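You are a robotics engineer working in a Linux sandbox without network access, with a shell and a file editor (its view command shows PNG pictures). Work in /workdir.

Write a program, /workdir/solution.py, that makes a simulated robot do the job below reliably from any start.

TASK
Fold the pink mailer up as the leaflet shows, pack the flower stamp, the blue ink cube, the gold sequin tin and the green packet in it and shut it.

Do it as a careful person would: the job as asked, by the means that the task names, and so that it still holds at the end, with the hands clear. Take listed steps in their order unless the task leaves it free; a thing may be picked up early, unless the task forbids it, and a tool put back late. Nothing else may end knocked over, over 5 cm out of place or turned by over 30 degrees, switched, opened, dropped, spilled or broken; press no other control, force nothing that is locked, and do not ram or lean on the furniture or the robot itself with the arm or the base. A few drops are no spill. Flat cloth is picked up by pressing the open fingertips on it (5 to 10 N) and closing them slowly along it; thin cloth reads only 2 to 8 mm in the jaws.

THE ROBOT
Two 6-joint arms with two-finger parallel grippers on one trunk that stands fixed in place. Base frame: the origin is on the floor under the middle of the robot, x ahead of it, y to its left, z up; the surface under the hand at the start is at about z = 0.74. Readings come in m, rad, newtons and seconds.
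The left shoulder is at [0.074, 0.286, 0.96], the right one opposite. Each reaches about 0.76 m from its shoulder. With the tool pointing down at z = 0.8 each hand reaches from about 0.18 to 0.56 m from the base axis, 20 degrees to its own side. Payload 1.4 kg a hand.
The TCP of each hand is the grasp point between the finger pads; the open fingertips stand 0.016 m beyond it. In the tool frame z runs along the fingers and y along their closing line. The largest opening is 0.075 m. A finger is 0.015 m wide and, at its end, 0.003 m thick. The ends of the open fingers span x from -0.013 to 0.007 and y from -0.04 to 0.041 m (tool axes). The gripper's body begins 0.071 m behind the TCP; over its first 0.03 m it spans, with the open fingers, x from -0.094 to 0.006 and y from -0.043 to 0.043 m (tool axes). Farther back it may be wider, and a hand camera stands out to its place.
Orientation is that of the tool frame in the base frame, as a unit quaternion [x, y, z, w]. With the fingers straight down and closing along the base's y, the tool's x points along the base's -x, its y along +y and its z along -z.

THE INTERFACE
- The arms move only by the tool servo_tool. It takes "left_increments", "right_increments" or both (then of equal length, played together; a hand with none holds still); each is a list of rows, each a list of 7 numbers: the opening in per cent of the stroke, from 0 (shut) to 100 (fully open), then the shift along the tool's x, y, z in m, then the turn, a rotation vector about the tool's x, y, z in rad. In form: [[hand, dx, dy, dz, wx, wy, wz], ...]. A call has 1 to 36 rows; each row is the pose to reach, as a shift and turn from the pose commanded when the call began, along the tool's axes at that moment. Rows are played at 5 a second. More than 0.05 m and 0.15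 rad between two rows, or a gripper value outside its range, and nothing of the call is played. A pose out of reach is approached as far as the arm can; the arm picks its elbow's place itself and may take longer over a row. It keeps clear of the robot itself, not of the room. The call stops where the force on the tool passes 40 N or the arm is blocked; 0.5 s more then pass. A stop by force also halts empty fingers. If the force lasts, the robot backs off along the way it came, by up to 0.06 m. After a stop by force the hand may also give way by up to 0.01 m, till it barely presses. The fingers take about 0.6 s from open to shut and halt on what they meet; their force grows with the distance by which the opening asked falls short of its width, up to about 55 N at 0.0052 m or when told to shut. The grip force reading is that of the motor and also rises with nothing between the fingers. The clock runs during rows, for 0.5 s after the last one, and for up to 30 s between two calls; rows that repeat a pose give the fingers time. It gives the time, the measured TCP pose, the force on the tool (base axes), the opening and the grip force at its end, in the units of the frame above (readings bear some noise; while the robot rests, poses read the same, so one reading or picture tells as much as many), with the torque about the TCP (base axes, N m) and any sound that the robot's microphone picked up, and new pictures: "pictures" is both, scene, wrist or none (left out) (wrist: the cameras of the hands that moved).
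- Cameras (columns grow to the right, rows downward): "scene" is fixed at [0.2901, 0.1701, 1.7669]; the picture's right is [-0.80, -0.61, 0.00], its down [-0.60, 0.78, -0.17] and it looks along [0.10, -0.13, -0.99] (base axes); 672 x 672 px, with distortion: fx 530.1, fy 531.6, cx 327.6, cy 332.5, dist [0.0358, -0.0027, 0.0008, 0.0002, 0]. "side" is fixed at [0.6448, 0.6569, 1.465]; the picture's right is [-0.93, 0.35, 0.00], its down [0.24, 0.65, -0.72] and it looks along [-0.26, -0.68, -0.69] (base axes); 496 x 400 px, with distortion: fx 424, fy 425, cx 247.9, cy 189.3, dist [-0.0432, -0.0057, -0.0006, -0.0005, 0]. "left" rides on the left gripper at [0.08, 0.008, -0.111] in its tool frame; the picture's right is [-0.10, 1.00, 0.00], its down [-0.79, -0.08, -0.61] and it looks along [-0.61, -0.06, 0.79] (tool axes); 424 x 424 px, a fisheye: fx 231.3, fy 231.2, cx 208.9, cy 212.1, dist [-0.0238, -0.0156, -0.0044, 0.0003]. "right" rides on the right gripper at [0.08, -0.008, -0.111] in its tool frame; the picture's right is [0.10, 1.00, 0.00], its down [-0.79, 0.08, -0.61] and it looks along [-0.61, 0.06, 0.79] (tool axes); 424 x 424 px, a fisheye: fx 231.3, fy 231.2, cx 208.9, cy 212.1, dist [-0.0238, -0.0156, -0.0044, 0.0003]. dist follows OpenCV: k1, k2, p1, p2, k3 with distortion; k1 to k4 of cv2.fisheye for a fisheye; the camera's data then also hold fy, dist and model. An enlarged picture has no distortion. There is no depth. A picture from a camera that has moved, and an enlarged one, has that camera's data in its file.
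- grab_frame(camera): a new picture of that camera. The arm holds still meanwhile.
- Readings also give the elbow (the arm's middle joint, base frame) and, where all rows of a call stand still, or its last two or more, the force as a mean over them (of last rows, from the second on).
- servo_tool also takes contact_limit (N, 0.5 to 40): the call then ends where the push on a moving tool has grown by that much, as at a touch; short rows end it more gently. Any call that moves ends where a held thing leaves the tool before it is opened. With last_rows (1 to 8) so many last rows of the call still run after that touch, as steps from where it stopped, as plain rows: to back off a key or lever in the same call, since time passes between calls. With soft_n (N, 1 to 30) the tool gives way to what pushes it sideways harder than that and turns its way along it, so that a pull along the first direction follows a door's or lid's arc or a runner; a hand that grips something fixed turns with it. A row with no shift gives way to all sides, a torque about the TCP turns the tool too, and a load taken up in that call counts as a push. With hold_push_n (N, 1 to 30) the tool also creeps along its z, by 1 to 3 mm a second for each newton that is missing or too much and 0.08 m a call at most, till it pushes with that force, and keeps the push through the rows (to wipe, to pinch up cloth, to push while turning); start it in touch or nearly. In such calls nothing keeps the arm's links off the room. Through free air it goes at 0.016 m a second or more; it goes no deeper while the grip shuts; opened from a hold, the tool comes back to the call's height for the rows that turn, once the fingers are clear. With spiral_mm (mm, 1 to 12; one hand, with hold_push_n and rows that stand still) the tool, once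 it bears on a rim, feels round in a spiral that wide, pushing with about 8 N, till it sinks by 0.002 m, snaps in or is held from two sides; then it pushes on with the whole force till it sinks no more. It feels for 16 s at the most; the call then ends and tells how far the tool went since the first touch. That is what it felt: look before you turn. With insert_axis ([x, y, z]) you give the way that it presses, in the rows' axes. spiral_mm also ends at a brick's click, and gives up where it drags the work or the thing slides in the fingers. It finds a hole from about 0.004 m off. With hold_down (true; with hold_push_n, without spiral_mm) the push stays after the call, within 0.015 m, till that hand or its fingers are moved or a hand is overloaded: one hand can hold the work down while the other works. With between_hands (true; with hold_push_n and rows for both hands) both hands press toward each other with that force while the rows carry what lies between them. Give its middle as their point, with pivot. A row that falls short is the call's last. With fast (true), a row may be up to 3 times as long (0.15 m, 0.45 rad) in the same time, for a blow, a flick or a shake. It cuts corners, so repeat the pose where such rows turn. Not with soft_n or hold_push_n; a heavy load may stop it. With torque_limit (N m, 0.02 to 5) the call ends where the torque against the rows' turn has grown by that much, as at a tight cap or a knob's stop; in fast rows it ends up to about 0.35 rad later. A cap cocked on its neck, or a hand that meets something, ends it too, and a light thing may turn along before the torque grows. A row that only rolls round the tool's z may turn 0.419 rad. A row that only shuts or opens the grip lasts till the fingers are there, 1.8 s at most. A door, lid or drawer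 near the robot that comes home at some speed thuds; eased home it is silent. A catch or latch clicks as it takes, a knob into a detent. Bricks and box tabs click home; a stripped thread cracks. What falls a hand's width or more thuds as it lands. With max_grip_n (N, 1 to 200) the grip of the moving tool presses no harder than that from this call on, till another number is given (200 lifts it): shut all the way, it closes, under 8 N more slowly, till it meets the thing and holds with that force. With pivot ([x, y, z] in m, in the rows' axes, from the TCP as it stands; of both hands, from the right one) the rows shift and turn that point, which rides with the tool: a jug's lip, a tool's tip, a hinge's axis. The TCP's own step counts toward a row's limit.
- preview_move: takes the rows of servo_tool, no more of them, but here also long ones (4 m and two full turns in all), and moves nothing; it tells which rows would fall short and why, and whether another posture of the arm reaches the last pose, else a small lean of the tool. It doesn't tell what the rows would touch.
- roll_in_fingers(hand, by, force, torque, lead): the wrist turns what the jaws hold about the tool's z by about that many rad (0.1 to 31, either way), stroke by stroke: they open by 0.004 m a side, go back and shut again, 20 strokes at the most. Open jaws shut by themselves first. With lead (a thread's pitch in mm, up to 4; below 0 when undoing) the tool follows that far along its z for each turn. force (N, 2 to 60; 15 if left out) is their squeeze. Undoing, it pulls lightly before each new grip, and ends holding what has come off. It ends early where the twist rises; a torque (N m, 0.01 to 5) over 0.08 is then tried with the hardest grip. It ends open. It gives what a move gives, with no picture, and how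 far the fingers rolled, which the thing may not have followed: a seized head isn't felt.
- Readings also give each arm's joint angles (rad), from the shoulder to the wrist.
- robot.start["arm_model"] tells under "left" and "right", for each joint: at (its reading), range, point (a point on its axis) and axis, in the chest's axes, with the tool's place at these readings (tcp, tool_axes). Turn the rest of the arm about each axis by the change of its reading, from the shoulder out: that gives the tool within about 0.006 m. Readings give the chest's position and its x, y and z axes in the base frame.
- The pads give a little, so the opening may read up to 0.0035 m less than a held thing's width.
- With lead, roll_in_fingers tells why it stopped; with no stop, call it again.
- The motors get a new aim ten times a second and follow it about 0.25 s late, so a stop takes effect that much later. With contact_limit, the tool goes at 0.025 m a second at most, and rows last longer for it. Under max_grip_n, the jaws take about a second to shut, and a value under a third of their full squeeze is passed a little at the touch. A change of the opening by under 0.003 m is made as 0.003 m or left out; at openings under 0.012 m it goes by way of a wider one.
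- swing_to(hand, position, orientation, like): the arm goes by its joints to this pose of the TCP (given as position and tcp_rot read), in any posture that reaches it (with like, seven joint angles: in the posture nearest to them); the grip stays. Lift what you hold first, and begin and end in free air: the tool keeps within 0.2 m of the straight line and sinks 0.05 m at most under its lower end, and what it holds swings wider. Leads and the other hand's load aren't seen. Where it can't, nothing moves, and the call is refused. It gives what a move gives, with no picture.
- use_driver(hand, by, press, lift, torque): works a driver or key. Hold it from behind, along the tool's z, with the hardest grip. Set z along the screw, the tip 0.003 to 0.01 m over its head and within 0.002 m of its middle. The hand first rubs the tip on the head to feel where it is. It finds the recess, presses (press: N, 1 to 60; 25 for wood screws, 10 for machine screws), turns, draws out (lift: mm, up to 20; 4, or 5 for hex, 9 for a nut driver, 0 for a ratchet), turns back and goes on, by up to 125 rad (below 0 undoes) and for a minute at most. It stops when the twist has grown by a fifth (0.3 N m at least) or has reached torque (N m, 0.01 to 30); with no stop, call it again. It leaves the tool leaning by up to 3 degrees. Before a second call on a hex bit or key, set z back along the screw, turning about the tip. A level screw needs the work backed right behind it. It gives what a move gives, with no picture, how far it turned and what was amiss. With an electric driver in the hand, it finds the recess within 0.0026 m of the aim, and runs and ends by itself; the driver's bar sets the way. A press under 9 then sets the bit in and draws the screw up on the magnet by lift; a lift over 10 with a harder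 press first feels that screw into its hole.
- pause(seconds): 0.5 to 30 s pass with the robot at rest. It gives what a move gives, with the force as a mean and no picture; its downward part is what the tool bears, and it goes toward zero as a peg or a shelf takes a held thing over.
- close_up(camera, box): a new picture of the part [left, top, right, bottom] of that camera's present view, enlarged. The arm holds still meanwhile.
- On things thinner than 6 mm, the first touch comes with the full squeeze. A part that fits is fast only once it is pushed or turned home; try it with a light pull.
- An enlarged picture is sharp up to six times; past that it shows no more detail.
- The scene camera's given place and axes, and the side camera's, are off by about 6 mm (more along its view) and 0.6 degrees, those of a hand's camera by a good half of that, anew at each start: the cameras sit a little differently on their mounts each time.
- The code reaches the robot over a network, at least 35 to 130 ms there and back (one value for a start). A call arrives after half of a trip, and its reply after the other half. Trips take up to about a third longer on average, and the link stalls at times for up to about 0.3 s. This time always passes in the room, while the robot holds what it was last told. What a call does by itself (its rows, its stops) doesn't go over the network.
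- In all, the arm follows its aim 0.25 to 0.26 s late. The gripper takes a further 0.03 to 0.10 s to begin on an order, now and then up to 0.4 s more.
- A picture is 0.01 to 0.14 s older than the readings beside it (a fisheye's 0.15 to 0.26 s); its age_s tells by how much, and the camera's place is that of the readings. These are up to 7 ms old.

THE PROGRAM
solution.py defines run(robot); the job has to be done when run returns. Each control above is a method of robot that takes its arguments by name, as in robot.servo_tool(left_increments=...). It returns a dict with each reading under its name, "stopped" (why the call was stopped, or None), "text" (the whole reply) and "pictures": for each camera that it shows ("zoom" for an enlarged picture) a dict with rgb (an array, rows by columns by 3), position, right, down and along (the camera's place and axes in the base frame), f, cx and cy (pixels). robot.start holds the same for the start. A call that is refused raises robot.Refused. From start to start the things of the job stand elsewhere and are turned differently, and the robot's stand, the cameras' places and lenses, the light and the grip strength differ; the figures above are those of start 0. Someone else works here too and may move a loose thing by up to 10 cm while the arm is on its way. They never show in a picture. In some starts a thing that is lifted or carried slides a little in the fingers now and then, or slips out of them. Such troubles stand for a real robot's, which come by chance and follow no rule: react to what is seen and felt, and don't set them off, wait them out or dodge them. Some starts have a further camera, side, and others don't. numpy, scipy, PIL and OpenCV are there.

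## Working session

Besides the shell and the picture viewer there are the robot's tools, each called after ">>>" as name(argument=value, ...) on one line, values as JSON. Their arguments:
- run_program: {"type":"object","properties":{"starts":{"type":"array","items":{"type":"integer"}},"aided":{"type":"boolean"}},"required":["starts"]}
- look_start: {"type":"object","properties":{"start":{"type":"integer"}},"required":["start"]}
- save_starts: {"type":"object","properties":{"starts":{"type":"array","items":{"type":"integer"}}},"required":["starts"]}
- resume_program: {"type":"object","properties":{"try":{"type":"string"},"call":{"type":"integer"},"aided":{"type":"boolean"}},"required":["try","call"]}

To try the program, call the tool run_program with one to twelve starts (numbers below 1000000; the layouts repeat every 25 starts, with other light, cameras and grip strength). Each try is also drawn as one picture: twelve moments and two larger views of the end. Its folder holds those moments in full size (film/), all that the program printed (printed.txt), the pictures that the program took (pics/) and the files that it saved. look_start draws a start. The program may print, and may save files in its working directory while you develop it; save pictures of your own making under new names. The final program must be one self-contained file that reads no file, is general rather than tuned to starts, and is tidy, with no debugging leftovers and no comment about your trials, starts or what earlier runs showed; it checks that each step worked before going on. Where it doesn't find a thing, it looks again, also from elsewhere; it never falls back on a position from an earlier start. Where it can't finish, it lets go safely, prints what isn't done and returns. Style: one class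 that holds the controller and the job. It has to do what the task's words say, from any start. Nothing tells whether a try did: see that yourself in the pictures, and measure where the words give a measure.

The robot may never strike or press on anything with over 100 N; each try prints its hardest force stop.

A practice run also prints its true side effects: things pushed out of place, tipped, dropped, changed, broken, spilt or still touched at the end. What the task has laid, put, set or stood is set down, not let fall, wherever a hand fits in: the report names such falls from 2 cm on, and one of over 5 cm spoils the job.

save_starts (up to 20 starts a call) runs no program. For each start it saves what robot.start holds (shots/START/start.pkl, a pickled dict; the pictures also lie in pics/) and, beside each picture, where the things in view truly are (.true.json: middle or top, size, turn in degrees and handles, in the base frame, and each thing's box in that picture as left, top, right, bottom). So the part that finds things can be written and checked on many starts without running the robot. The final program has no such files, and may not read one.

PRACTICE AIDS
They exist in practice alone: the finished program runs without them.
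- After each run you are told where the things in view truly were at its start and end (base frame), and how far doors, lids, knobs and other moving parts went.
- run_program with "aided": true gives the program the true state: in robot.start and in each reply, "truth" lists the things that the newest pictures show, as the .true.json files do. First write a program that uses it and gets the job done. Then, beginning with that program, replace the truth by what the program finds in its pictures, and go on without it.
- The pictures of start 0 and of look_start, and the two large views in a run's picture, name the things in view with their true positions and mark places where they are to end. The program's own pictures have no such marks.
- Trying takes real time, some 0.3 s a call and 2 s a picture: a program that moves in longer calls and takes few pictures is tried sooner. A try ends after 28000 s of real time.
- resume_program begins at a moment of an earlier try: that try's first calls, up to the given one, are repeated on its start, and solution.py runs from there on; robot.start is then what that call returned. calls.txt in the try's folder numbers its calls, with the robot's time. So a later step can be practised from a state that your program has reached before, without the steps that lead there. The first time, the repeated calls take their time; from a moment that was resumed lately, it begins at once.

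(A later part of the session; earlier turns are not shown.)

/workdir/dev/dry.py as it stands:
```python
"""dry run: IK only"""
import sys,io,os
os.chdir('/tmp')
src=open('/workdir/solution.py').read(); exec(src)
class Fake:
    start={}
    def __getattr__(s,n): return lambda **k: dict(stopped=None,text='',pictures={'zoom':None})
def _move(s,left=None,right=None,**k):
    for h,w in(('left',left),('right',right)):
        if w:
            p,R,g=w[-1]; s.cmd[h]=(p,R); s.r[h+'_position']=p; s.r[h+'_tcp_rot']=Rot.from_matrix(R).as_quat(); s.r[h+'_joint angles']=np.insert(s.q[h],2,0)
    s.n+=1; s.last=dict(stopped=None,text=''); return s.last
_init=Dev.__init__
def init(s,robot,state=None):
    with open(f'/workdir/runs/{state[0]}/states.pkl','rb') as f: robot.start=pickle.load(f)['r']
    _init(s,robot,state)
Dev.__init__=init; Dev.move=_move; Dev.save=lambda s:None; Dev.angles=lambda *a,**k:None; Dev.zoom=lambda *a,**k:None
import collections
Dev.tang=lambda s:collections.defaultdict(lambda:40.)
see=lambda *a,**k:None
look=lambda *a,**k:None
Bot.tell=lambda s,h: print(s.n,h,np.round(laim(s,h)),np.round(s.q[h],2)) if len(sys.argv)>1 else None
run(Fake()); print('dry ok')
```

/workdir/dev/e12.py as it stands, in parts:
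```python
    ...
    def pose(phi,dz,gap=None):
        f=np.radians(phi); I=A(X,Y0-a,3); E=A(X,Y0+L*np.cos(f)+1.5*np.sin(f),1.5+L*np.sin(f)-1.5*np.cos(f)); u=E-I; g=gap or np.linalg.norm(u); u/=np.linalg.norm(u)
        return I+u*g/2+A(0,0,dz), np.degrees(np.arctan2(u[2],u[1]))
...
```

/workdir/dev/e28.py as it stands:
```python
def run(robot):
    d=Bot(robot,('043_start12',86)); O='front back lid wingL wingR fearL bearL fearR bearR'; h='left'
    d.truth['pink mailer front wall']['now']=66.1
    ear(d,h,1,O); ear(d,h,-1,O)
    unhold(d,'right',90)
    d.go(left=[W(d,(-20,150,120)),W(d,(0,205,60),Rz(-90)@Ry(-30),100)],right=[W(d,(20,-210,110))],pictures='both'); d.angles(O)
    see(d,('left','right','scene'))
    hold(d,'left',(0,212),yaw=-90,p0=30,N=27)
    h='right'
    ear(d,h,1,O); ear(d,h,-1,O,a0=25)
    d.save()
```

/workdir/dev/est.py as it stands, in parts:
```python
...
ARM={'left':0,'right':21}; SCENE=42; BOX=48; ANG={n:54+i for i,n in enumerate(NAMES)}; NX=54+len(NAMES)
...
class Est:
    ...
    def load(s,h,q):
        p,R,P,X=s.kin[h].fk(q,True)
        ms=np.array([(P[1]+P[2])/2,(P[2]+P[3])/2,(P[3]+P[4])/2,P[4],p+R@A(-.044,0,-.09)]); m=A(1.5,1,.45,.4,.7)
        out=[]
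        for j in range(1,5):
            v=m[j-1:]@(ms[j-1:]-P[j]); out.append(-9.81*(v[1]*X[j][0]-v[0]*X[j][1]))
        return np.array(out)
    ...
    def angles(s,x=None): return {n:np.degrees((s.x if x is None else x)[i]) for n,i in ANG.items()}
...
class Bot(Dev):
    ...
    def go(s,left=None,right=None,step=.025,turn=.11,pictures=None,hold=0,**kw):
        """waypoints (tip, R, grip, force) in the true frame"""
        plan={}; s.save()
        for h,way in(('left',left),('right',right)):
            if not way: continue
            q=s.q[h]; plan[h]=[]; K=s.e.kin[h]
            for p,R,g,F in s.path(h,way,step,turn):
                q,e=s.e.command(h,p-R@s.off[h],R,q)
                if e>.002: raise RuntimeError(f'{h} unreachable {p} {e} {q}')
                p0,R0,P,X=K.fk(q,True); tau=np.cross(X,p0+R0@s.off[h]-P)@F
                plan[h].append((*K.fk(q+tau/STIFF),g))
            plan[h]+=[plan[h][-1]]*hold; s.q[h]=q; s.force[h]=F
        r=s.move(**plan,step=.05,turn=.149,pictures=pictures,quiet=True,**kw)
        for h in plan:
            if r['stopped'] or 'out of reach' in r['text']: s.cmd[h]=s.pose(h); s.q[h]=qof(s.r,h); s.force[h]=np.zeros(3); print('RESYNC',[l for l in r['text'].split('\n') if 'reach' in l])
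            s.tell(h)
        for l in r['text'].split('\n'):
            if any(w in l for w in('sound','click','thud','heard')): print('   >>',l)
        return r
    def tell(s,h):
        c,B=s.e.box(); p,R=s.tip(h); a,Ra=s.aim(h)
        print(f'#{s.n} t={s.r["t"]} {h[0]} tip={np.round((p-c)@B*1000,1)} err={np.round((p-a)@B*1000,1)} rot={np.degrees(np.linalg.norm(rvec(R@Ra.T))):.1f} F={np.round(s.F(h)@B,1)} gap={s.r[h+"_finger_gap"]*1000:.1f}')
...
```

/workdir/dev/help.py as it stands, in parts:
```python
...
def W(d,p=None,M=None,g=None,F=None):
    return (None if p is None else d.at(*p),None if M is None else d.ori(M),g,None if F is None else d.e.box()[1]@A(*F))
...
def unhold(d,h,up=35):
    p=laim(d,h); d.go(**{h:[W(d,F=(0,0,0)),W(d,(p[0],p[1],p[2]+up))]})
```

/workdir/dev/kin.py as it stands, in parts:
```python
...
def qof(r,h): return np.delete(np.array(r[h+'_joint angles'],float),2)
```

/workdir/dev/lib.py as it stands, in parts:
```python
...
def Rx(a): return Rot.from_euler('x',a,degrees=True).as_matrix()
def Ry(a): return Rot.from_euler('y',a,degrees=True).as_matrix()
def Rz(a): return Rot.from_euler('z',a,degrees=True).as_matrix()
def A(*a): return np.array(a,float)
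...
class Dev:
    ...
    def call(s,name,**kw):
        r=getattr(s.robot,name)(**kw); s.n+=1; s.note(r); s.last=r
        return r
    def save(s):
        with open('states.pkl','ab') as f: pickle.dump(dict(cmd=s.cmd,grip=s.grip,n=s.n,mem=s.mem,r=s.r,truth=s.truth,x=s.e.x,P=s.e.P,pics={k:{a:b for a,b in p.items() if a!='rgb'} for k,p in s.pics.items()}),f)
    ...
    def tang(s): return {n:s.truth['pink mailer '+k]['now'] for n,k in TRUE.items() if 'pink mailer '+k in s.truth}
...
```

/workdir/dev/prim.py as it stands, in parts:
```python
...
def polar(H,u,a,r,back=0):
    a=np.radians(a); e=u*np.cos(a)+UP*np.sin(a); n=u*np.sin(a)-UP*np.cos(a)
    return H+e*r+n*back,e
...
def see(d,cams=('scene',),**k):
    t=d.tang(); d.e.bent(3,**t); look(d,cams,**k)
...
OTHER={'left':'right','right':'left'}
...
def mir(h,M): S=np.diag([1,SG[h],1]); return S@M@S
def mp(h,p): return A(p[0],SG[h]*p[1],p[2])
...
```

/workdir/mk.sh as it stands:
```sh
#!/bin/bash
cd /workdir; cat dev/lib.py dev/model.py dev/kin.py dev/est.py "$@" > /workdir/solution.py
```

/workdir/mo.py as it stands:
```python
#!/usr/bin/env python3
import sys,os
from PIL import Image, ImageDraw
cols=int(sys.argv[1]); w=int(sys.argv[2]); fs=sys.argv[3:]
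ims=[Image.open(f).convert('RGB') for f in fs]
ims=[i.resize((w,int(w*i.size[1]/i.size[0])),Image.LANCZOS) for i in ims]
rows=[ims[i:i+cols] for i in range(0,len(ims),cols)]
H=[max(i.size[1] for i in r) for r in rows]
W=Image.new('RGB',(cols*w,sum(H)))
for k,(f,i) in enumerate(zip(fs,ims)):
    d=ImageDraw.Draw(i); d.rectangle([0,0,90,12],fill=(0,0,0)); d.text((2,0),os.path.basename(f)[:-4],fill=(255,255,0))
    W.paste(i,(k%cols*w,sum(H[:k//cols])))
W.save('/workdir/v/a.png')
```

```bash
cd /workdir; cat >> dev/prim.py <<'EOF'
def ear(d,h,end,O,top=145,r=44,z=26,wait=2,a0=0):
    """end +1 back, -1 front"""
    d.off[h]=A(0,0,.016); wall=d.tang()['back' if end>0 else 'front']
    def w(a,gap,r=r,z=z,lean=82):
        p=A(end*(61.5+z/np.tan(np.radians(lean))),94.8,z)+Rz(end*a)@A(0,r,0); b=max(a,a0)
        if end>0:
            t=np.clip((a-80)/25,0,1); gap=max(gap,7+23*t); p=p+t*A(-5+6*np.clip((a-105)/40,0,1),2-gap/2,0)
        return W(d,mp(h,p),mir(h,Rz(min(b,90)-90)@Ry(-38) if end>0 else Rz(90-b)@Ry(-18)),gap/.75)
    d.go(**{h:[w(0,45,r+60,110) if end>0 else w(0,45,r+10,110)]}); d.go(**{h:[w(0,45,lean=wall)]},pictures='wrist')
    d.go(**{h:[w(0,22,lean=wall),w(a0,7)]},hold=2); d.angles(O)
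    for lo,hi in((a0,90),(90,top)):
        d.go(**{h:[w(a,7) for a in np.linspace(lo,hi,9)[1:]]},pictures='wrist',turn=.13); d.angles(O)
    d.call('pause',seconds=wait)
    d.go(**{h:[w(top-8,19),w(top-15,19)]+[w(a,19) for a in np.linspace(top-15,80,5)[1:]]+[w(80,25,r+(35 if end>0 else 0),95)]},pictures='both',turn=.13); d.angles(O)
EOF
./mk.sh dev/help.py dev/prim.py dev/e28.py; python3 dev/dry.py v | tail -16
```

```text
106 left [ -0. 212.   3.] [-0.22  0.57  2.05  0.61  1.11 -1.72]
107 left [ -0. 212.   3.] [-0.22  0.57  2.05  0.61  1.11 -1.72]
108 left [ -0. 212.   3.] [-0.22  0.57  2.05  0.61  1.11 -1.72]
109 right [  77. -199.  110.] [ 0.32  0.76  1.28  0.91  0.91 -1.29]
110 right [  92. -139.   26.] [ 0.43  1.    1.19  0.68  0.93 -1.16]
111 right [  65. -139.   26.] [ 0.45  0.9   1.39  0.56  0.94 -1.13]
112 right [ 19. -92.  26.] [0.83 0.75 1.71 0.17 2.   0.61]
113 right [ 41. -46.  26.] [0.87 0.91 1.4  0.34 2.01 0.65]
115 right [  -3. -109.   95.] [0.82 0.48 1.85 0.23 1.9  0.43]
116 right [ -77. -149.  110.] [0.8  0.53 1.58 1.13 1.85 1.84]
117 right [ -92. -139.   26.] [0.85 0.67 1.74 0.86 1.85 1.89]
118 right [ -47. -135.   26.] [0.78 0.78 1.53 0.93 1.85 1.81]
119 right [-21. -95.  26.] [0.8  0.81 1.49 0.61 1.76 0.66]
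120 right [-40. -59.  26.] [ 0.85  0.82  1.47  0.54  1.5  -0.21]
122 right [ -32. -102.   95.] [0.8  0.67 1.43 0.85 1.8  0.84]
dry ok
```

>>> resume_program(try="043_start12", call=86, aided=true)

```text
start 12: the program ran to its end; ended at 276 s after 33 calls; force stops 0; side effects: none; picture: runs/044_start12/film.png
truly, at the start (base frame, m): pink mailer middle [0.445, 0.045, 0.741], turned -89.0 degrees; flower stamp middle [0.395, -0.292, 0.757], turned -95.0 degrees; pink mailer inside top [0.449, 0.045, 0.743], turned -89.0 degrees; blue ink cube middle [0.467, -0.305, 0.757], turned -109.0 degrees; gold sequin tin middle [0.54, -0.319, 0.757], turned -101.0 degrees; green packet middle [0.611, -0.332, 0.757], turned -97.0 degrees; pink mailer front wall middle [0.353, 0.043, 0.741], turned to 0.0 degrees (shut 90.0, open 0.0); pink mailer right front ear middle [0.357, -0.08, 0.741], turned to -0.0 degrees (shut 90.0, open 0.0); pink mailer left front ear middle [0.351, 0.165, 0.741], turned to -0.0 degrees (shut 90.0, open 0.0); pink mailer right outer wall middle [0.449, -0.085, 0.741], turned to 0.0 degrees (shut 90.0, open 0.0); pink mailer left outer wall middle [0.442, 0.175, 0.741], turned to 0.0 degrees (shut 90.0, open 0.0); swap goods board middle [0.503, -0.312, 0.744], turned -101.0 degrees; pink mailer right inner wall middle [0.45, -0.154, 0.741], turned to 0.0 degrees (shut 90.0, open 0.0); pink mailer right wall top middle [0.449, -0.12, 0.741], turned to 0.0 degrees (shut 90.0, open 0.0); pink mailer left wall top middle [0.441, 0.21, 0.741], turned to 0.0 degrees (shut 90.0, open 0.0); pink mailer left inner wall middle [0.441, 0.244, 0.741], turned to 0.0 degrees (shut 90.0, open 0.0)
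truly, at the end (base frame, m): pink mailer middle [0.399, 0.13, 0.742], turned -87.0 degrees; flower stamp middle [0.395, -0.292, 0.757], turned -95.0 degrees; pink mailer inside top [0.403, 0.13, 0.744], turned -87.0 degrees; blue ink cube middle [0.467, -0.305, 0.757], turned -109.0 degrees; gold sequin tin middle [0.54, -0.319, 0.757], turned -101.0 degrees; green packet middle [0.611, -0.332, 0.757], turned -97.0 degrees; pink mailer left inner wall middle [0.387, 0.328, 0.742], turned to 0.1 degrees (shut 90.0, open 0.0); pink mailer left wall top middle [0.389, 0.294, 0.742], turned to 0.0 degrees (shut 90.0, open 0.0); pink mailer right front ear middle [0.356, 0.027, 0.781], turned to 78.9 degrees (shut 90.0, open 0.0); pink mailer left outer wall middle [0.391, 0.259, 0.742], turned to 0.4 degrees (shut 90.0, open 0.0); pink mailer right back ear middle [0.454, 0.032, 0.782], turned to 78.2 degrees (shut 90.0, open 0.0); pink mailer right outer wall middle [0.406, 0.0, 0.742], turned to -1.6 degrees (shut 90.0, open 0.0); pink mailer left front ear middle [0.344, 0.227, 0.78], turned to 79.4 degrees (shut 90.0, open 0.0); pink mailer left back ear middle [0.442, 0.233, 0.78], turned to 78.1 degrees (shut 90.0, open 0.0); pink mailer right wall top middle [0.408, -0.035, 0.741], turned to 1.2 degrees (shut 90.0, open 0.0); pink mailer front wall middle [0.325, 0.126, 0.771], turned to 66.6 degrees (shut 90.0, open 0.0)
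truly, parts that move: pink mailer front wall turns from 90 (shut) to 0 (open) degrees: 0 at the start, 0 to 117.9 on the way, 66.6 at the end; pink mailer right front ear turns from 90 (shut) to 0 (open) degrees: -0 at the start, -0 to 142 on the way, 78.9 at the end; pink mailer left front ear turns from 90 (shut) to 0 (open) degrees: -0 at the start, -0 to 141.7 on the way, 79.4 at the end; pink mailer right outer wall turns from 90 (shut) to 0 (open) degrees: 0 at the start, -6.8 to 2 on the way, -1.6 at the end; pink mailer left outer wall turns from 90 (shut) to 0 (open) degrees: 0 at the start, -7.1 to 0.9 on the way, 0.4 at the end; pink mailer right inner wall turns from 90 (shut) to 0 (open) degrees: 0 at the start, 0 to 3.1 on the way, 1 at the end; pink mailer right wall top turns from 90 (shut) to 0 (open) degrees: 0 at the start, -0.3 to 2.6 on the way, 1.2 at the end; pink mailer left wall top turns from 90 (shut) to 0 (open) degrees: 0 at the start, -0.3 to 1.5 on the way, 0 at the end
.4 r tip=[  76.8 -199.   107.7] err=[-0.2 -0.2 -2.3] rot=0.4 F=[-1.9 -0.1 -1.4] gap=45.4
#107 t=244.0 r tip=[  72.5 -140.4   25.5] err=[ 0.2 -1.6 -0.5] rot=0.2 F=[-1.9 -1.4  0.2] gap=45.4
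#108 t=245.6 r tip=[  68.9 -139.8   26.4] err=[ 3.8 -1.   0.4] rot=0.8 F=[ 1.4 -1.1  1.7] gap=7.6
   ang: front=66.2* back=67.3* lid=1.6* fearL=79.5 bearL=78.2 wingL=98.4* fearR=0.2* bearR=-2.2 wingR=-9.9 | [0.399, 0.123, 0.742] 4.0 0
STOPPED stopped in row 9 (right hand): the held thing left the tool; the commanded pose is now the measured one
RESYNC []
#109 t=248.3 r tip=[  35.  -126.6   23.3] err=[-0.1  0.4  0.5] rot=0.1 F=[ 0.1 -0.2  0.4] gap=6.7
   ang: front=66.2* back=67.3* lid=1.6* fearL=79.5* bearL=78.2 wingL=98.4* fearR=0.2 bearR=40.5 wingR=-1.5 | [0.399, 0.123, 0.742] 4.0 0
#110 t=251.5 r tip=[ 39.3 -50.   26.6] err=[-1.5 -4.2  0.7] rot=0.9 F=[-1.7 -1.8  0.4] gap=29.1
   ang: front=66.2 back=65.8 lid=-1.4 fearL=79.5* bearL=78.2 wingL=98.4* fearR=0.2* bearR=140.6 wingR=-1.5* | [0.399, 0.123, 0.742] 4.0 0
#112 t=257.1 r tip=[  -4.6 -108.7   95.2] err=[-1.6 -0.2  0.2] rot=0.2 F=[0.5 0.1 0.1] gap=26.0
   ang: front=66.2* back=65.7* lid=-1.4* fearL=79.5 bearL=78.2 wingL=98.4* fearR=0.2 bearR=78.4 wingR=-1.5 | [0.399, 0.123, 0.742] 4.0 0
#113 t=260.9 r tip=[ -74.9 -148.   110.2] err=[2.1 0.8 0.2] rot=0.3 F=[ 1.4 -0.3  0.2] gap=45.9
#114 t=262.2 r tip=[ -72.5 -140.9   27.4] err=[ 0.5 -2.1  1.4] rot=0.3 F=[-1.1 -1.1  0.3] gap=45.9
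STOPPED stopped in row 4 (right hand): the held thing left the tool; the commanded pose is now the measured one
RESYNC []
#115 t=264.0 r tip=[ -50.6 -140.7   27.4] err=[-0.   0.2  0.1] rot=0.2 F=[0.  0.  0.3] gap=6.2
   ang: front=66.2* back=65.7* lid=-1.4* fearL=79.5 bearL=78.1 wingL=98.4* fearR=21.0 bearR=78.3 wingR=-1.5* | [0.397, 0.122, 0.742] 4.0 0
#116 t=267.8 r tip=[-20.7 -97.   25. ] err=[ 0.5 -2.2 -1. ] rot=0.7 F=[-0.8 -1.5  0.1] gap=5.9
   ang: front=77.2 back=65.7* lid=-1.4* fearL=79.4 bearL=78.1* wingL=98.4* fearR=84.4 bearR=78.3 wingR=-1.5* | [0.4, 0.123, 0.742] 5.0 0
#117 t=270.0 r tip=[-34.6 -57.3  25.8] err=[ 5.4  1.4 -0.2] rot=1.4 F=[-0.3  0.3 -1.1] gap=6.7
   ang: front=77.7 back=65.7* lid=-1.4* fearL=79.4 bearL=78.1 wingL=98.4* fearR=142.0 bearR=78.3 wingR=-1.5* | [0.404, 0.123, 0.748] 6.0 1
#119 t=275.9 r tip=[ -31.5 -100.4   91.6] err=[ 0.   2.1 -3.4] rot=0.6 F=[ 0.  -1.2 -1.3] gap=23.2
   ang: front=66.6 back=65.7* lid=-1.4* fearL=79.4 bearL=78.1 wingL=98.4* fearR=78.9 bearR=78.2 wingR=-1.5* | [0.399, 0.13, 0.742] 3.0 0
```

```bash
cd /workdir; head -48 runs/044_start12/printed.txt | cut -c1-190; ls runs/044_start12/pics | grep png | tail -32 | tr '\n' ' '
```

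```text
#87 t=195.6 l tip=[ 76.4 198.5 106.1] err=[-0.6 -0.3 -3.9] rot=0.6 F=[ 1.2  0.6 -0.4] gap=45.4
#88 t=197.2 l tip=[ 68.9 139.4  24.2] err=[ 1.9  0.6 -1.8] rot=0.3 F=[ 0.8 -0.1  0.6] gap=45.4
#89 t=198.8 l tip=[ 66.8 139.4  23.2] err=[ 1.6  0.6 -2.8] rot=0.5 F=[ 1.3  0.  -0.3] gap=7.0
   ang: front=66.1* back=78.2* lid=1.6* fearL=0.0* bearL=-0.5 wingL=90.5 fearR=0.2 bearR=-1.3 wingR=0.6* | [0.401, 0.12, 0.742] 4.0 0
#90 t=202.6 l tip=[19.9 94.6 23.3] err=[ 0.7  2.3 -2.7] rot=0.9 F=[0.4 2.1 0.1] gap=16.0
   ang: front=66.1* back=80.4 lid=1.6* fearL=0.0 bearL=81.9 wingL=127.2 fearR=0.2* bearR=-1.3 wingR=0.6* | [0.401, 0.12, 0.742] 4.0 0
#91 t=204.8 l tip=[37.1 48.2 21.3] err=[-3.8  2.5 -4.7] rot=1.0 F=[-0.1  2.2  0.8] gap=28.8
   ang: front=66.0 back=67.3 lid=1.6* fearL=0.0* bearL=140.8 wingL=116.5 fearR=0.2 bearR=-1.3 wingR=0.6* | [0.401, 0.12, 0.742] 4.0 0
#93 t=210.4 l tip=[ -2.1 110.6  93.4] err=[ 0.8  2.1 -1.6] rot=0.2 F=[ 0.7 -0.5  0.6] gap=25.8
   ang: front=66.0* back=67.3* lid=1.6* fearL=0.0 bearL=78.4 wingL=98.9 fearR=0.2 bearR=-1.2 wingR=0.6* | [0.401, 0.12, 0.742] 4.0 0
#94 t=214.9 l tip=[-77.3 148.  106.9] err=[-0.3 -0.8 -3.1] rot=0.2 F=[ 0.3 -0.  -0.8] gap=44.8
#95 t=216.3 l tip=[-73.4 139.5  24.3] err=[-0.3  0.7 -1.7] rot=0.5 F=[ 0.2 -0.9  1.2] gap=44.8
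#96 t=218.5 l tip=[-66.5 139.1  24.2] err=[-1.3  0.3 -1.7] rot=0.3 F=[0.  0.2 0.4] gap=7.6
   ang: front=82.8 back=67.3* lid=1.6* fearL=4.5 bearL=78.4 wingL=98.9* fearR=0.2 bearR=-1.2 wingR=0.6* | [0.398, 0.121, 0.742] 5.0 0
#97 t=222.3 l tip=[-23.8  97.4  22.4] err=[-2.7  2.6 -3.6] rot=0.9 F=[-1.6  1.2  1.8] gap=7.6
   ang: front=78.4 back=67.3* lid=1.6* fearL=83.7 bearL=78.4 wingL=98.9* fearR=0.2 bearR=-1.2 wingR=0.6* | [0.397, 0.121, 0.742] 5.0 0
#98 t=225.1 l tip=[-35.8  55.8  24. ] err=[ 4.1 -3.  -2. ] rot=1.5 F=[-1.  -0.7 -1.2] gap=7.0
   ang: front=78.7 back=67.3* lid=1.6* fearL=141.7 bearL=78.2 wingL=98.9* fearR=0.2 bearR=-1.2 wingR=0.6* | [0.399, 0.123, 0.746] 4.0 1
#100 t=231.0 l tip=[-32.5 100.9  91.2] err=[-1.  -1.5 -3.8] rot=0.3 F=[ 0.2  0.8 -1.4] gap=24.9
   ang: front=66.2 back=67.3* lid=1.6* fearL=79.5 bearL=78.2 wingL=98.4 fearR=0.2 bearR=-1.2 wingR=0.6* | [0.399, 0.123, 0.743] 4.0 1
#101 t=233.2 r tip=[  -1.5 -211.9   89. ] err=[-0.8  0.8 -4.1] rot=0.4 F=[-0.3 -0.5 -0.9] gap=75.0
#102 t=237.6 l tip=[ -0.7 203.6  56.2] err=[-0.7 -1.4 -3.8] rot=0.2 F=[-0.2 -0.3 -0.1] gap=74.8
#102 t=237.6 r tip=[  19.9 -207.   107.6] err=[-0.1  3.  -2.4] rot=0.3 F=[ 0.1 -0.2  0.3] gap=75.0
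   ang: front=66.2* back=67.3* lid=1.6* fearL=79.5 bearL=78.2 wingL=98.4* fearR=0.2* bearR=-1.2 wingR=0.6 | [0.399, 0.123, 0.743] 4.0 1
   look [(461, 277), (382, 197), (472, 309)] [0.3997 0.1234 0.74  ] 3.88
   posture left 0
#103 t=238.9 l tip=[ -0.9 210.7   7.5] err=[-0.9 -1.3 -3.5] rot=0.3 F=[-0.3 -0.1  1.2] gap=74.8
#104 t=240.4 l tip=[ -1.9 210.3   0.4] err=[-1.8 -1.7 -2.7] rot=0.6 F=[ 0.4  2.5 21.3] gap=74.5
#105 t=241.2 l tip=[ -3.9 210.1  -0.7] err=[-3.9 -1.9 -3.7] rot=0.5 F=[ 0.5  3.6 23.3] gap=74.5
#106 t=242.4 r tip=[  76.8 -199.   107.7] err=[-0.2 -0.2 -2.3] rot=0.4 F=[-1.9 -0.1 -1.4] gap=45.4
#107 t=244.0 r tip=[  72.5 -140.4   25.5] err=[ 0.2 -1.6 -0.5] rot=0.2 F=[-1.9 -1.4  0.2] gap=45.4
#108 t=245.6 r tip=[  68.9 -139.8   26.4] err=[ 3.8 -1.   0.4] rot=0.8 F=[ 1.4 -1.1  1.7] gap=7.6
   ang: front=66.2* back=67.3* lid=1.6* fearL=79.5 bearL=78.2 wingL=98.4* fearR=0.2* bearR=-2.2 wingR=-9.9 | [0.399, 0.123, 0.742] 4.0 0
STOPPED stopped in row 9 (right hand): the held thing left the tool; the commanded pose is now the measured one
RESYNC []
#109 t=248.3 r tip=[  35.  -126.6   23.3] err=[-0.1  0.4  0.5] rot=0.1 F=[ 0.1 -0.2  0.4] gap=6.7
   ang: front=66.2* back=67.3* lid=1.6* fearL=79.5* bearL=78.2 wingL=98.4* fearR=0.2 bearR=40.5 wingR=-1.5 | [0.399, 0.123, 0.742] 4.0 0
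#110 t=251.5 r tip=[ 39.3 -50.   26.6] err=[-1.5 -4.2  0.7] rot=0.9 F=[-1.7 -1.8  0.4] gap=29.1
   ang: front=66.2 back=65.8 lid=-1.4 fearL=79.5* bearL=78.2 wingL=98.4* fearR=0.2* bearR=140.6 wingR=-1.5* | [0.399, 0.123, 0.742] 4.0 0
#112 t=257.1 r tip=[  -4.6 -108.7   95.2] err=[-1.6 -0.2  0.2] rot=0.2 F=[0.5 0.1 0.1] gap=26.0
   ang: front=66.2* back=65.7* lid=-1.4* fearL=79.5 bearL=78.2 wingL=98.4* fearR=0.2 bearR=78.4 wingR=-1.5 | [0.399, 0.123, 0.742] 4.0 0
#113 t=260.9 r tip=[ -74.9 -148.   110.2] err=[2.1 0.8 0.2] rot=0.3 F=[ 1.4 -0.3  0.2] gap=45.9
#114 t=262.2 r tip=[ -72.5 -140.9   27.4] err=[ 0.5 -2.1  1.4] rot=0.3 F=[-1.1 -1.1  0.3] gap=45.9
STOPPED stopped in row 4 (right hand): the held thing left the tool; the commanded pose is now the measured one
RESYNC []
#115 t=264.0 r tip=[ -50.6 -140.7   27.4] err=[-0.   0.2  0.1] rot=0.2 F=[0.  0.  0.3] gap=6.2
   ang: front=66.2* back=65.7* lid=-1.4* fearL=79.5 bearL=78.1 wingL=98.4* fearR=21.0 bearR=78.3 wingR=-1.5* | [0.397, 0.122, 0.742] 4.0 0
#116 t=267.8 r tip=[-20.7 -97.   25. ] err=[ 0.5 -2.2 -1. ] rot=0.7 F=[-0.8 -1.5  0.1] gap=5.9
121_left.png 121_scene.png 123_left.png 125_left.png 127_left.png 129_left.png 129_scene.png 131_left.png 133_left.png 135_left.png 137_left.png 137_scene.png 139_left.png 139_right.png 139_scene.png 144_right.png 146_right.png 147_right.png 150_right.png 150_scene.png 152_right.png 154_right.png 155_right.png 158_right.png 158_scene.png 
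```

```bash
cd /workdir; cat >> dev/prim.py <<'EOF'
def grab_front(d,h,O,y=50,z=32,pitch=35,wall=None):
    d.off[h]=A(0,0,.016); wall=wall or d.tang()['front']; M=mir(h,Rz(-90)@Ry(-pitch))
    def w(lean,gap,y=y,z=z): return W(d,mp(h,(-61.5-z/np.tan(np.radians(lean)),y,z)),M,gap/.75)
    d.go(**{h:[w(80,45,y+25,105),w(wall-4,45,y+10,70),w(wall,45)]})
    d.go(**{h:[w(wall,20),w(88,8),w(88,0)]},hold=3,max_grip_n=30); d.angles(O)
    def tilt(a,F=0):
        T=Rx(-a); p=A(0,98.2,0)+T@(A(-62.6,y,z)-A(0,98.2,0))
        return W(d,mp(h,p),mir(h,T)@M,None,(0,0,-F))
    return tilt
def chain(d,h,O,tilt,x=-8,pitch=24,r=44):
    o=OTHER[h]; d.off[h]=A(0,0,.016)
    def w(y,z,lean,gap=0,pitch=pitch):
        M=Rx(-lean)@Ry(-pitch); return W(d,mp(h,A(x,y,z)+M@Y*gap/2),mir(h,M),gap/.75)
    d.go(**{h:[w(250,70,42,0,10),w(250,12,42,0,10)],o:[tilt(7)]},pictures='both'); d.angles(O)
    d.go(**{h:[w(214,9,42,0,10)]},step=.01,pictures='wrist'); d.go(**{o:[tilt(0),tilt(0,8)]},turn=.04,pictures='wrist'); d.angles(O)
    def up(a): t=a/90; p,_=polar(A(0,98.2,1.5),Y,a,116-2*t,4*t); return w(p[1],p[2],42,0,10+(pitch-10)*min(1,1.5*t))
    d.go(**{h:[up(a) for a in np.linspace(4,50,6)[1:]]},step=.012,pictures='wrist'); d.angles(O)
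    d.go(**{h:[up(a) for a in np.linspace(50,90,6)[1:]]},step=.012,pictures='both'); d.angles(O)
    def roll(a):
        t=np.radians(min(90,a*.65)); c=A(0,98.2-6.8*np.sin(t),64.6+6.8*np.cos(t))
        p,_=polar(c,Y,90+a,r,np.interp(a,(0,90,180),(4,2.5,1.5))); lean=np.interp(a,(0,70,110,160),(42,20,15,0))
        gap=np.interp(a,(10,70),(0,70)) if a<95 else (np.interp(a,(95,130,170),(114,102,99.7))-p[1])/np.cos(np.radians(lean))
        return w(p[1],p[2],lean,gap)
    for lo,hi in((0,50),(50,90),(90,130),(130,165)):
        d.go(**{h:[roll(a) for a in np.linspace(lo,hi,6)[1:]]},step=.008,pictures='wrist'); d.angles(O)
    d.go(**{h:[w(94.8-g/2,24,0,g) for g in(16,13,10,7)]},hold=3,pictures='both'); d.angles(O); print(d.r[h+'_grasp_force'])
    d.go(**{h:[w(94.8-15,24,0,30),w(94.8-15,24,0,30),w(94.8-15,100,0,30)]},pictures='both'); d.angles(O)
EOF
cat > dev/e29.py <<'EOF'
def run(robot):
    d=Bot(robot,('044_start12',119)); O='front back lid fearR bearR outerR topR innerR outerL'
    unhold(d,'left',90)
    d.go(right=[W(d,(-20,-180,120),Rx(30)@Ry(-10),0)],pictures='both')
    see(d,('left','right','scene'))
    tilt=grab_front(d,'left',O,wall=66)
    chain(d,'right',O,tilt)
    d.save()
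EOF
./mk.sh dev/help.py dev/prim.py dev/e29.py; python3 dev/dry.py v | tail -22
```

```text
120 left [ -0. 212.  93.] [-0.23  0.36  1.93  0.94  1.12 -1.73]
121 right [ -20. -180.  120.] [0.4  0.42 1.83 0.52 1.13 0.41]
122 left [-76.  50.  32.] [ 0.27  0.26  2.44  0.21  1.05 -1.14]
123 left [-63.  50.  32.] [ 0.26  0.3   2.39  0.23  1.05 -1.15]
124 left [-63.  54.  38.] [ 0.17  0.3   2.41  0.23  0.91 -1.23]
124 right [  -8. -250.   12.] [0.13 0.73 1.97 0.16 0.84 0.19]
125 right [  -8. -214.    9.] [0.22 0.74 1.98 0.07 0.87 0.31]
126 left [-63.  50.  32.] [ 0.26  0.3   2.39  0.23  1.05 -1.15]
127 right [  -8. -174.   88.] [ 0.36  0.41  2.18 -0.11  1.04  0.57]
128 right [  -8. -102.  116.] [ 0.55  0.4   2.08 -0.1   1.19  0.75]
129 right [ -8. -84.  91.] [0.68 0.5  1.87 0.16 1.46 0.7 ]
130 right [ -8. -82.  60.] [0.74 0.61 1.77 0.25 1.59 0.68]
131 right [ -8. -79.  35.] [0.79 0.72 1.64 0.36 1.71 0.68]
132 right [ -8. -89.  23.] [0.82 0.8  1.53 0.5  1.83 0.67]
133 right [ -8. -95.  24.] [0.81 0.79 1.55 0.49 1.83 0.66]
0.0
134 right [ -8. -95. 100.] [0.81 0.66 1.44 0.73 1.83 0.66]
dry ok
```

>>> resume_program(try="044_start12", call=119, aided=true)

```text
start 12: the program crashed; ended at 280 s after 2 calls; force stops 0; side effects: none; picture: runs/045_start12/film.png
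truly, at the start (base frame, m): pink mailer middle [0.445, 0.045, 0.741], turned -89.0 degrees; flower stamp middle [0.395, -0.292, 0.757], turned -95.0 degrees; pink mailer inside top [0.449, 0.045, 0.743], turned -89.0 degrees; blue ink cube middle [0.467, -0.305, 0.757], turned -109.0 degrees; gold sequin tin middle [0.54, -0.319, 0.757], turned -101.0 degrees; green packet middle [0.611, -0.332, 0.757], turned -97.0 degrees; pink mailer front wall middle [0.353, 0.043, 0.741], turned to 0.0 degrees (shut 90.0, open 0.0); pink mailer right front ear middle [0.357, -0.08, 0.741], turned to -0.0 degrees (shut 90.0, open 0.0); pink mailer left front ear middle [0.351, 0.165, 0.741], turned to -0.0 degrees (shut 90.0, open 0.0); pink mailer right outer wall middle [0.449, -0.085, 0.741], turned to 0.0 degrees (shut 90.0, open 0.0); pink mailer left outer wall middle [0.442, 0.175, 0.741], turned to 0.0 degrees (shut 90.0, open 0.0); swap goods board middle [0.503, -0.312, 0.744], turned -101.0 degrees; pink mailer right inner wall middle [0.45, -0.154, 0.741], turned to 0.0 degrees (shut 90.0, open 0.0); pink mailer right wall top middle [0.449, -0.12, 0.741], turned to 0.0 degrees (shut 90.0, open 0.0); pink mailer left wall top middle [0.441, 0.21, 0.741], turned to 0.0 degrees (shut 90.0, open 0.0); pink mailer left inner wall middle [0.441, 0.244, 0.741], turned to 0.0 degrees (shut 90.0, open 0.0)
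truly, at the end (base frame, m): pink mailer middle [0.399, 0.13, 0.742], turned -87.0 degrees; flower stamp middle [0.395, -0.292, 0.757], turned -95.0 degrees; pink mailer inside top [0.403, 0.13, 0.744], turned -87.0 degrees; blue ink cube middle [0.467, -0.305, 0.757], turned -109.0 degrees; gold sequin tin middle [0.54, -0.319, 0.757], turned -101.0 degrees; green packet middle [0.611, -0.332, 0.757], turned -97.0 degrees; pink mailer left inner wall middle [0.387, 0.328, 0.742], turned to 0.1 degrees (shut 90.0, open 0.0); pink mailer left wall top middle [0.389, 0.294, 0.742], turned to 0.0 degrees (shut 90.0, open 0.0); pink mailer right inner wall middle [0.41, -0.069, 0.742], turned to 1.0 degrees (shut 90.0, open 0.0); pink mailer right front ear middle [0.356, 0.027, 0.781], turned to 78.9 degrees (shut 90.0, open 0.0); pink mailer right wall top middle [0.408, -0.035, 0.741], turned to 1.2 degrees (shut 90.0, open 0.0); pink mailer left outer wall middle [0.391, 0.259, 0.742], turned to 0.4 degrees (shut 90.0, open 0.0); pink mailer left front ear middle [0.344, 0.227, 0.78], turned to 79.4 degrees (shut 90.0, open 0.0); pink mailer left back ear middle [0.442, 0.233, 0.78], turned to 78.1 degrees (shut 90.0, open 0.0); pink mailer right outer wall middle [0.406, 0.0, 0.742], turned to -1.6 degrees (shut 90.0, open 0.0); pink mailer right back ear middle [0.454, 0.032, 0.782], turned to 78.2 degrees (shut 90.0, open 0.0)
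truly, parts that move: pink mailer front wall turns from 90 (shut) to 0 (open) degrees: 0 at the start, 0 to 78.7 on the way, 66.6 at the end; pink mailer right front ear turns from 90 (shut) to 0 (open) degrees: -0 at the start, -0 to 142 on the way, 78.9 at the end; pink mailer left front ear turns from 90 (shut) to 0 (open) degrees: -0 at the start, -0 to 141.7 on the way, 79.4 at the end; pink mailer right outer wall turns from 90 (shut) to 0 (open) degrees: 0 at the start, -6.8 to 0.1 on the way, -1.6 at the end; pink mailer left outer wall turns from 90 (shut) to 0 (open) degrees: 0 at the start, -7.1 to 0.9 on the way, 0.4 at the end; pink mailer right inner wall turns from 90 (shut) to 0 (open) degrees: 0 at the start, 0 to 3.1 on the way, 1 at the end; pink mailer right wall top turns from 90 (shut) to 0 (open) degrees: 0 at the start, -0.3 to 2.6 on the way, 1.2 at the end; pink mailer left wall top turns from 90 (shut) to 0 (open) degrees: 0 at the start, -0.3 to 1.5 on the way, 0 at the end
#120 t=278.2 l tip=[  1.1 210.3 100.9] err=[ 1.1 -1.7  7.9] rot=2.8 F=[ 0.8  0.4 -1. ] gap=74.8
#121 t=280.0 r tip=[ -19.2 -180.8  119.6] err=[ 0.8 -0.8 -0.4] rot=0.5 F=[ 0.4 -0.5  1. ] gap=0.0
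Traceback (most recent call last):
  File "solution.py", line 597, in run
    see(d,('left','right','scene'))
    ~~~^^^^^^^^^^^^^^^^^^^^^^^^^^^^
  File "solution.py", line 464, in see
    t=d.tang(); d.e.bent(3,**t); look(d,cams,**k)
                                 ~~~~^^^^^^^^^^^^
  File "solution.py", line 404, in look
    info=d.e.observe([d.pic(c) for c in cams],radii); c,B=d.e.box(); print('   look',info,np.round(c,4),round(np.degrees(np.arctan2(B[1,0],B[0,0])),2))
  File "solution.py", line 298, in observe
    maps.append((chroma(pic['rgb']),cv2.GaussianBlur(pic['rgb'].astype(np.float32).sum(2),(0,0),.7)))
                        ~~~^^^^^^^
KeyError: 'rgb'
```

```bash
cd /workdir; python3 - <<'EOF'
s=open('dev/est.py').read()
s=s.replace("""        for h in plan:
            if r['stopped'] or 'out of reach' in r['text']: s.cmd[h]=s.pose(h); s.q[h]=qof(s.r,h); s.force[h]=np.zeros(3); print('RESYNC',[l for l in r['text'].split('\\n') if 'reach' in l])
            s.tell(h)""","""        if 'out of reach' in r['text']: print('REACH',[l for l in r['text'].split('\\n') if 'reach' in l])
        if r['stopped']:
            for h in ARM: s.cmd[h]=s.pose(h); s.q[h]=qof(s.r,h); s.force[h]=np.zeros(3)
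        for h in plan: s.tell(h)""")
open('dev/est.py','w').write(s)
import pickle
f=open('runs/044_start12/states.pkl','rb')
while True:
    try: t=pickle.load(f)
    except EOFError: break
    if t['n'] in(105,108,109,114,115,119): print(t['n'],t['r']['left_position'],t['r']['left_contact_force'],t['cmd']['left'][0])
EOF
cat > dev/e29.py <<'EOF'
def run(robot):
    d=Bot(robot,('044_start12',119)); O='front back lid fearR bearR outerR topR innerR outerL'
    d.cmd['left']=d.pose('left'); d.q['left']=qof(d.r,'left'); d.force['left']=np.zeros(3)
    d.go(left=[W(d,(0,212,90))],right=[W(d,(-20,-180,120),Rx(30)@Ry(-10),0)],pictures='both')
    see(d,('left','right','scene'))
    tilt=grab_front(d,'left',O,wall=66)
    chain(d,'right',O,tilt)
    d.save()
EOF
./mk.sh dev/help.py dev/prim.py dev/e29.py; python3 dev/dry.py
```

```text
105 [0.3766, 0.3393, 0.7533] [0.3, 3.6, 23.3] [0.37317924 0.34510381 0.74904266]
108 [0.3767, 0.3393, 0.7534] [1.4, 3.1, 23.0] [0.37317924 0.34510381 0.74904266]
109 [0.3788, 0.3386, 0.7561] [0.7, 2.1, 7.7] [0.37317924 0.34510381 0.74904266]
114 [0.3789, 0.3387, 0.7561] [1.3, 0.1, 6.8] [0.37317924 0.34510381 0.74904266]
115 [0.3787, 0.3383, 0.7566] [-0.3, 0.5, 3.0] [0.37317924 0.34510381 0.74904266]
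119 [0.3783, 0.3371, 0.7569] [0.0, 0.3, 0.2] [0.37317924 0.34510381 0.74904266]
0.0
dry ok
```

>>> resume_program(try="044_start12", call=119, aided=true)

```text
start 12: the program ran to its end; ended at 324 s after 14 calls; force stops 0; side effects: swap box front is still touched; swap box right inner is still touched; picture: runs/046_start12/film.png
truly, at the start (base frame, m): pink mailer middle [0.445, 0.045, 0.741], turned -89.0 degrees; flower stamp middle [0.395, -0.292, 0.757], turned -95.0 degrees; pink mailer inside top [0.449, 0.045, 0.743], turned -89.0 degrees; blue ink cube middle [0.467, -0.305, 0.757], turned -109.0 degrees; gold sequin tin middle [0.54, -0.319, 0.757], turned -101.0 degrees; green packet middle [0.611, -0.332, 0.757], turned -97.0 degrees; pink mailer front wall middle [0.353, 0.043, 0.741], turned to 0.0 degrees (shut 90.0, open 0.0); pink mailer right front ear middle [0.357, -0.08, 0.741], turned to -0.0 degrees (shut 90.0, open 0.0); pink mailer left front ear middle [0.351, 0.165, 0.741], turned to -0.0 degrees (shut 90.0, open 0.0); pink mailer right outer wall middle [0.449, -0.085, 0.741], turned to 0.0 degrees (shut 90.0, open 0.0); pink mailer left outer wall middle [0.442, 0.175, 0.741], turned to 0.0 degrees (shut 90.0, open 0.0); swap goods board middle [0.503, -0.312, 0.744], turned -101.0 degrees; pink mailer right inner wall middle [0.45, -0.154, 0.741], turned to 0.0 degrees (shut 90.0, open 0.0); pink mailer right wall top middle [0.449, -0.12, 0.741], turned to 0.0 degrees (shut 90.0, open 0.0); pink mailer left wall top middle [0.441, 0.21, 0.741], turned to 0.0 degrees (shut 90.0, open 0.0); pink mailer left inner wall middle [0.441, 0.244, 0.741], turned to 0.0 degrees (shut 90.0, open 0.0)
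truly, at the end (base frame, m): pink mailer middle [0.398, 0.12, 0.747], turned -88.0 degrees; flower stamp middle [0.395, -0.292, 0.757], turned -95.0 degrees; pink mailer inside top [0.402, 0.12, 0.748], turned -88.0 degrees; blue ink cube middle [0.467, -0.305, 0.757], turned -109.0 degrees; gold sequin tin middle [0.54, -0.319, 0.757], turned -101.0 degrees; green packet middle [0.611, -0.332, 0.757], turned -97.0 degrees; pink mailer right inner wall middle [0.402, 0.03, 0.828], turned to 72.3 degrees (shut 90.0, open 0.0); pink mailer left front ear middle [0.358, 0.22, 0.772], turned to 79.3 degrees (shut 90.0, open 0.0); pink mailer right wall top middle [0.403, 0.001, 0.815], turned to 19.8 degrees (shut 90.0, open 0.0); pink mailer front wall middle [0.336, 0.119, 0.778], turned to 89.2 degrees (shut 90.0, open 0.0); pink mailer right outer wall middle [0.402, 0.011, 0.782], turned to 67.3 degrees (shut 90.0, open 0.0); pink mailer right front ear middle [0.367, 0.024, 0.783], turned to 87.8 degrees (shut 90.0, open 0.0); pink mailer right back ear middle [0.449, 0.024, 0.79], turned to 79.7 degrees (shut 90.0, open 0.0); pink mailer left outer wall middle [0.392, 0.25, 0.741], turned to 3.2 degrees (shut 90.0, open 0.0); pink mailer left back ear middle [0.44, 0.224, 0.779], turned to 78.0 degrees (shut 90.0, open 0.0); pink mailer right lid wing middle [0.509, 0.021, 0.868], turned to -1.3 degrees (shut 90.0, open 0.0)
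truly, parts that move: pink mailer front wall turns from 90 (shut) to 0 (open) degrees: 0 at the start, 0 to 89.6 on the way, 89.2 at the end; pink mailer right front ear turns from 90 (shut) to 0 (open) degrees: -0 at the start, -0 to 101.1 on the way, 87.8 at the end; pink mailer left front ear turns from 90 (shut) to 0 (open) degrees: -0 at the start, -0 to 79.4 on the way, 79.3 at the end; pink mailer right outer wall turns from 90 (shut) to 0 (open) degrees: 0 at the start, -4 to 90.7 on the way, 67.3 at the end; pink mailer left outer wall turns from 90 (shut) to 0 (open) degrees: 0 at the start, 0 to 6.9 on the way, 3.2 at the end; pink mailer right inner wall turns from 90 (shut) to 0 (open) degrees: 0 at the start, 0 to 108.2 on the way, 72.3 at the end; pink mailer right wall top turns from 90 (shut) to 0 (open) degrees: 0 at the start, 0 to 40.4 on the way, 19.8 at the end; pink mailer left wall top turns from 90 (shut) to 0 (open) degrees: 0 at the start, 0 to 0.1 on the way, 0.1 at the end
.6 l tip=[-60.3  55.7  34.5] err=[ 2.3  1.4 -3.2] rot=1.2 F=[0.1 0.1 0.4] gap=2.5
#123 t=285.6 r tip=[  -6.  -251.8   12.1] err=[ 2.  -1.8  0.1] rot=0.5 F=[ 0.2  0.3 -0.2] gap=0.0
   ang: front=89.0 back=64.3 lid=-1.4* outerL=6.9 fearR=78.7* bearR=78.1* outerR=-4.0 topR=1.1 innerR=1.0 | [0.398, 0.129, 0.754] 3.0 7
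#124 t=287.1 r tip=[  -7.3 -214.9    9.9] err=[ 0.7 -0.9  0.9] rot=0.5 F=[ 0.9 -0.3  0.2] gap=0.0
#125 t=288.9 l tip=[-62.8  52.2  27.6] err=[-0.2  2.2 -4.4] rot=0.8 F=[-2.   4.3 17.4] gap=2.5
   ang: front=89.5 back=64.3* lid=-1.4* outerL=0.8 fearR=78.7 bearR=78.1 outerR=8.5 topR=4.1 innerR=3.7 | [0.397, 0.13, 0.742] 3.0 0
#126 t=291.5 r tip=[  -6.1 -176.4   85.1] err=[ 1.9 -2.6 -2.9] rot=0.4 F=[ 1.2 -1.6 -0.7] gap=0.0
   ang: front=88.9 back=64.3* lid=-1.4* outerL=0.8 fearR=84.6 bearR=78.1 outerR=40.0 topR=10.4 innerR=8.6 | [0.397, 0.13, 0.742] 3.0 0
#127 t=294.1 r tip=[  -7.7 -102.1  114.5] err=[ 0.3  0.1 -1. ] rot=0.6 F=[-1.6 -1.   0.6] gap=0.0
   ang: front=89.1 back=64.3* lid=-1.4* outerL=0.8 fearR=89.0 bearR=86.2 outerR=83.2 topR=8.4 innerR=6.8 | [0.397, 0.13, 0.741] 3.0 0
#128 t=295.9 r tip=[ -5.2 -78.9  95.6] err=[2.8 4.9 4.9] rot=1.5 F=[-1.4 -1.   3.5] gap=46.8
   ang: front=89.1 back=64.3* lid=-1.4* outerL=0.8 fearR=90.0 bearR=95.3 outerR=90.4 topR=33.6 innerR=14.1 | [0.397, 0.13, 0.741] 3.0 0
#129 t=297.5 r tip=[ -3.8 -75.1  65.9] err=[4.2 6.7 5.8] rot=2.0 F=[-2.1 -1.4  3. ] gap=70.6
   ang: front=89.1 back=64.3* lid=-1.4* outerL=0.8 fearR=90.0 bearR=96.8 outerR=90.4 topR=40.4 innerR=42.9 | [0.397, 0.13, 0.741] 3.0 0
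#130 t=299.1 r tip=[ -4.2 -74.2  48.2] err=[ 3.8  5.  13.3] rot=1.9 F=[-5.2 -8.2 21.4] gap=48.4
   ang: front=89.0 back=64.3 lid=-1.4* outerL=0.8 fearR=98.9 bearR=91.8 outerR=90.7 topR=13.3 innerR=97.6 | [0.397, 0.13, 0.741] 3.0 0
#131 t=300.6 r tip=[ -5.3 -77.1  40. ] err=[ 2.7 12.1 17.5] rot=4.1 F=[ -6.4 -10.3  30.6] gap=44.5
   ang: front=89.0 back=64.5 lid=-1.4* outerL=0.8 fearR=101.1 bearR=90.7 outerR=90.7 topR=9.6 innerR=106.8 | [0.397, 0.13, 0.741] 3.0 0
#132 t=317.0 r tip=[ -3.1 -80.1  41. ] err=[ 4.9 14.8 17.1] rot=4.2 F=[-6.9 -6.1 26.8] gap=42.3
   ang: front=89.0 back=68.2 lid=-1.4* outerL=0.7 fearR=89.7 bearR=89.7 outerR=90.1 topR=10.1 innerR=108.2 | [0.398, 0.13, 0.741] 3.0 0
58.6
#133 t=324.1 r tip=[ -5.3 -93.2  98.5] err=[ 2.7  1.6 -1.5] rot=0.4 F=[ 0.1 -0.7 -0.1] gap=30.2
   ang: front=89.2 back=68.2* lid=-1.4* outerL=3.2 fearR=87.8 bearR=79.7 outerR=67.4 topR=19.8 innerR=72.3 | [0.398, 0.12, 0.747] 2.0 3
```

```bash
cd /workdir; ls runs/046_start12/pics | grep png | tr '\n' ' '; cd runs/046_start12/pics; python3 /workdir/mo.py 4 450 $(ls *_left.png *_right.png | sort | tail -16)
```

```text
163_right.png 163_scene.png 164_left.png 164_right.png 164_scene.png 167_left.png 167_right.png 167_scene.png 168_right.png 169_left.png 170_right.png 171_right.png 171_scene.png 172_right.png 173_right.png 174_right.png 175_right.png 176_right.png 176_scene.png 177_right.png 177_scene.png 
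```

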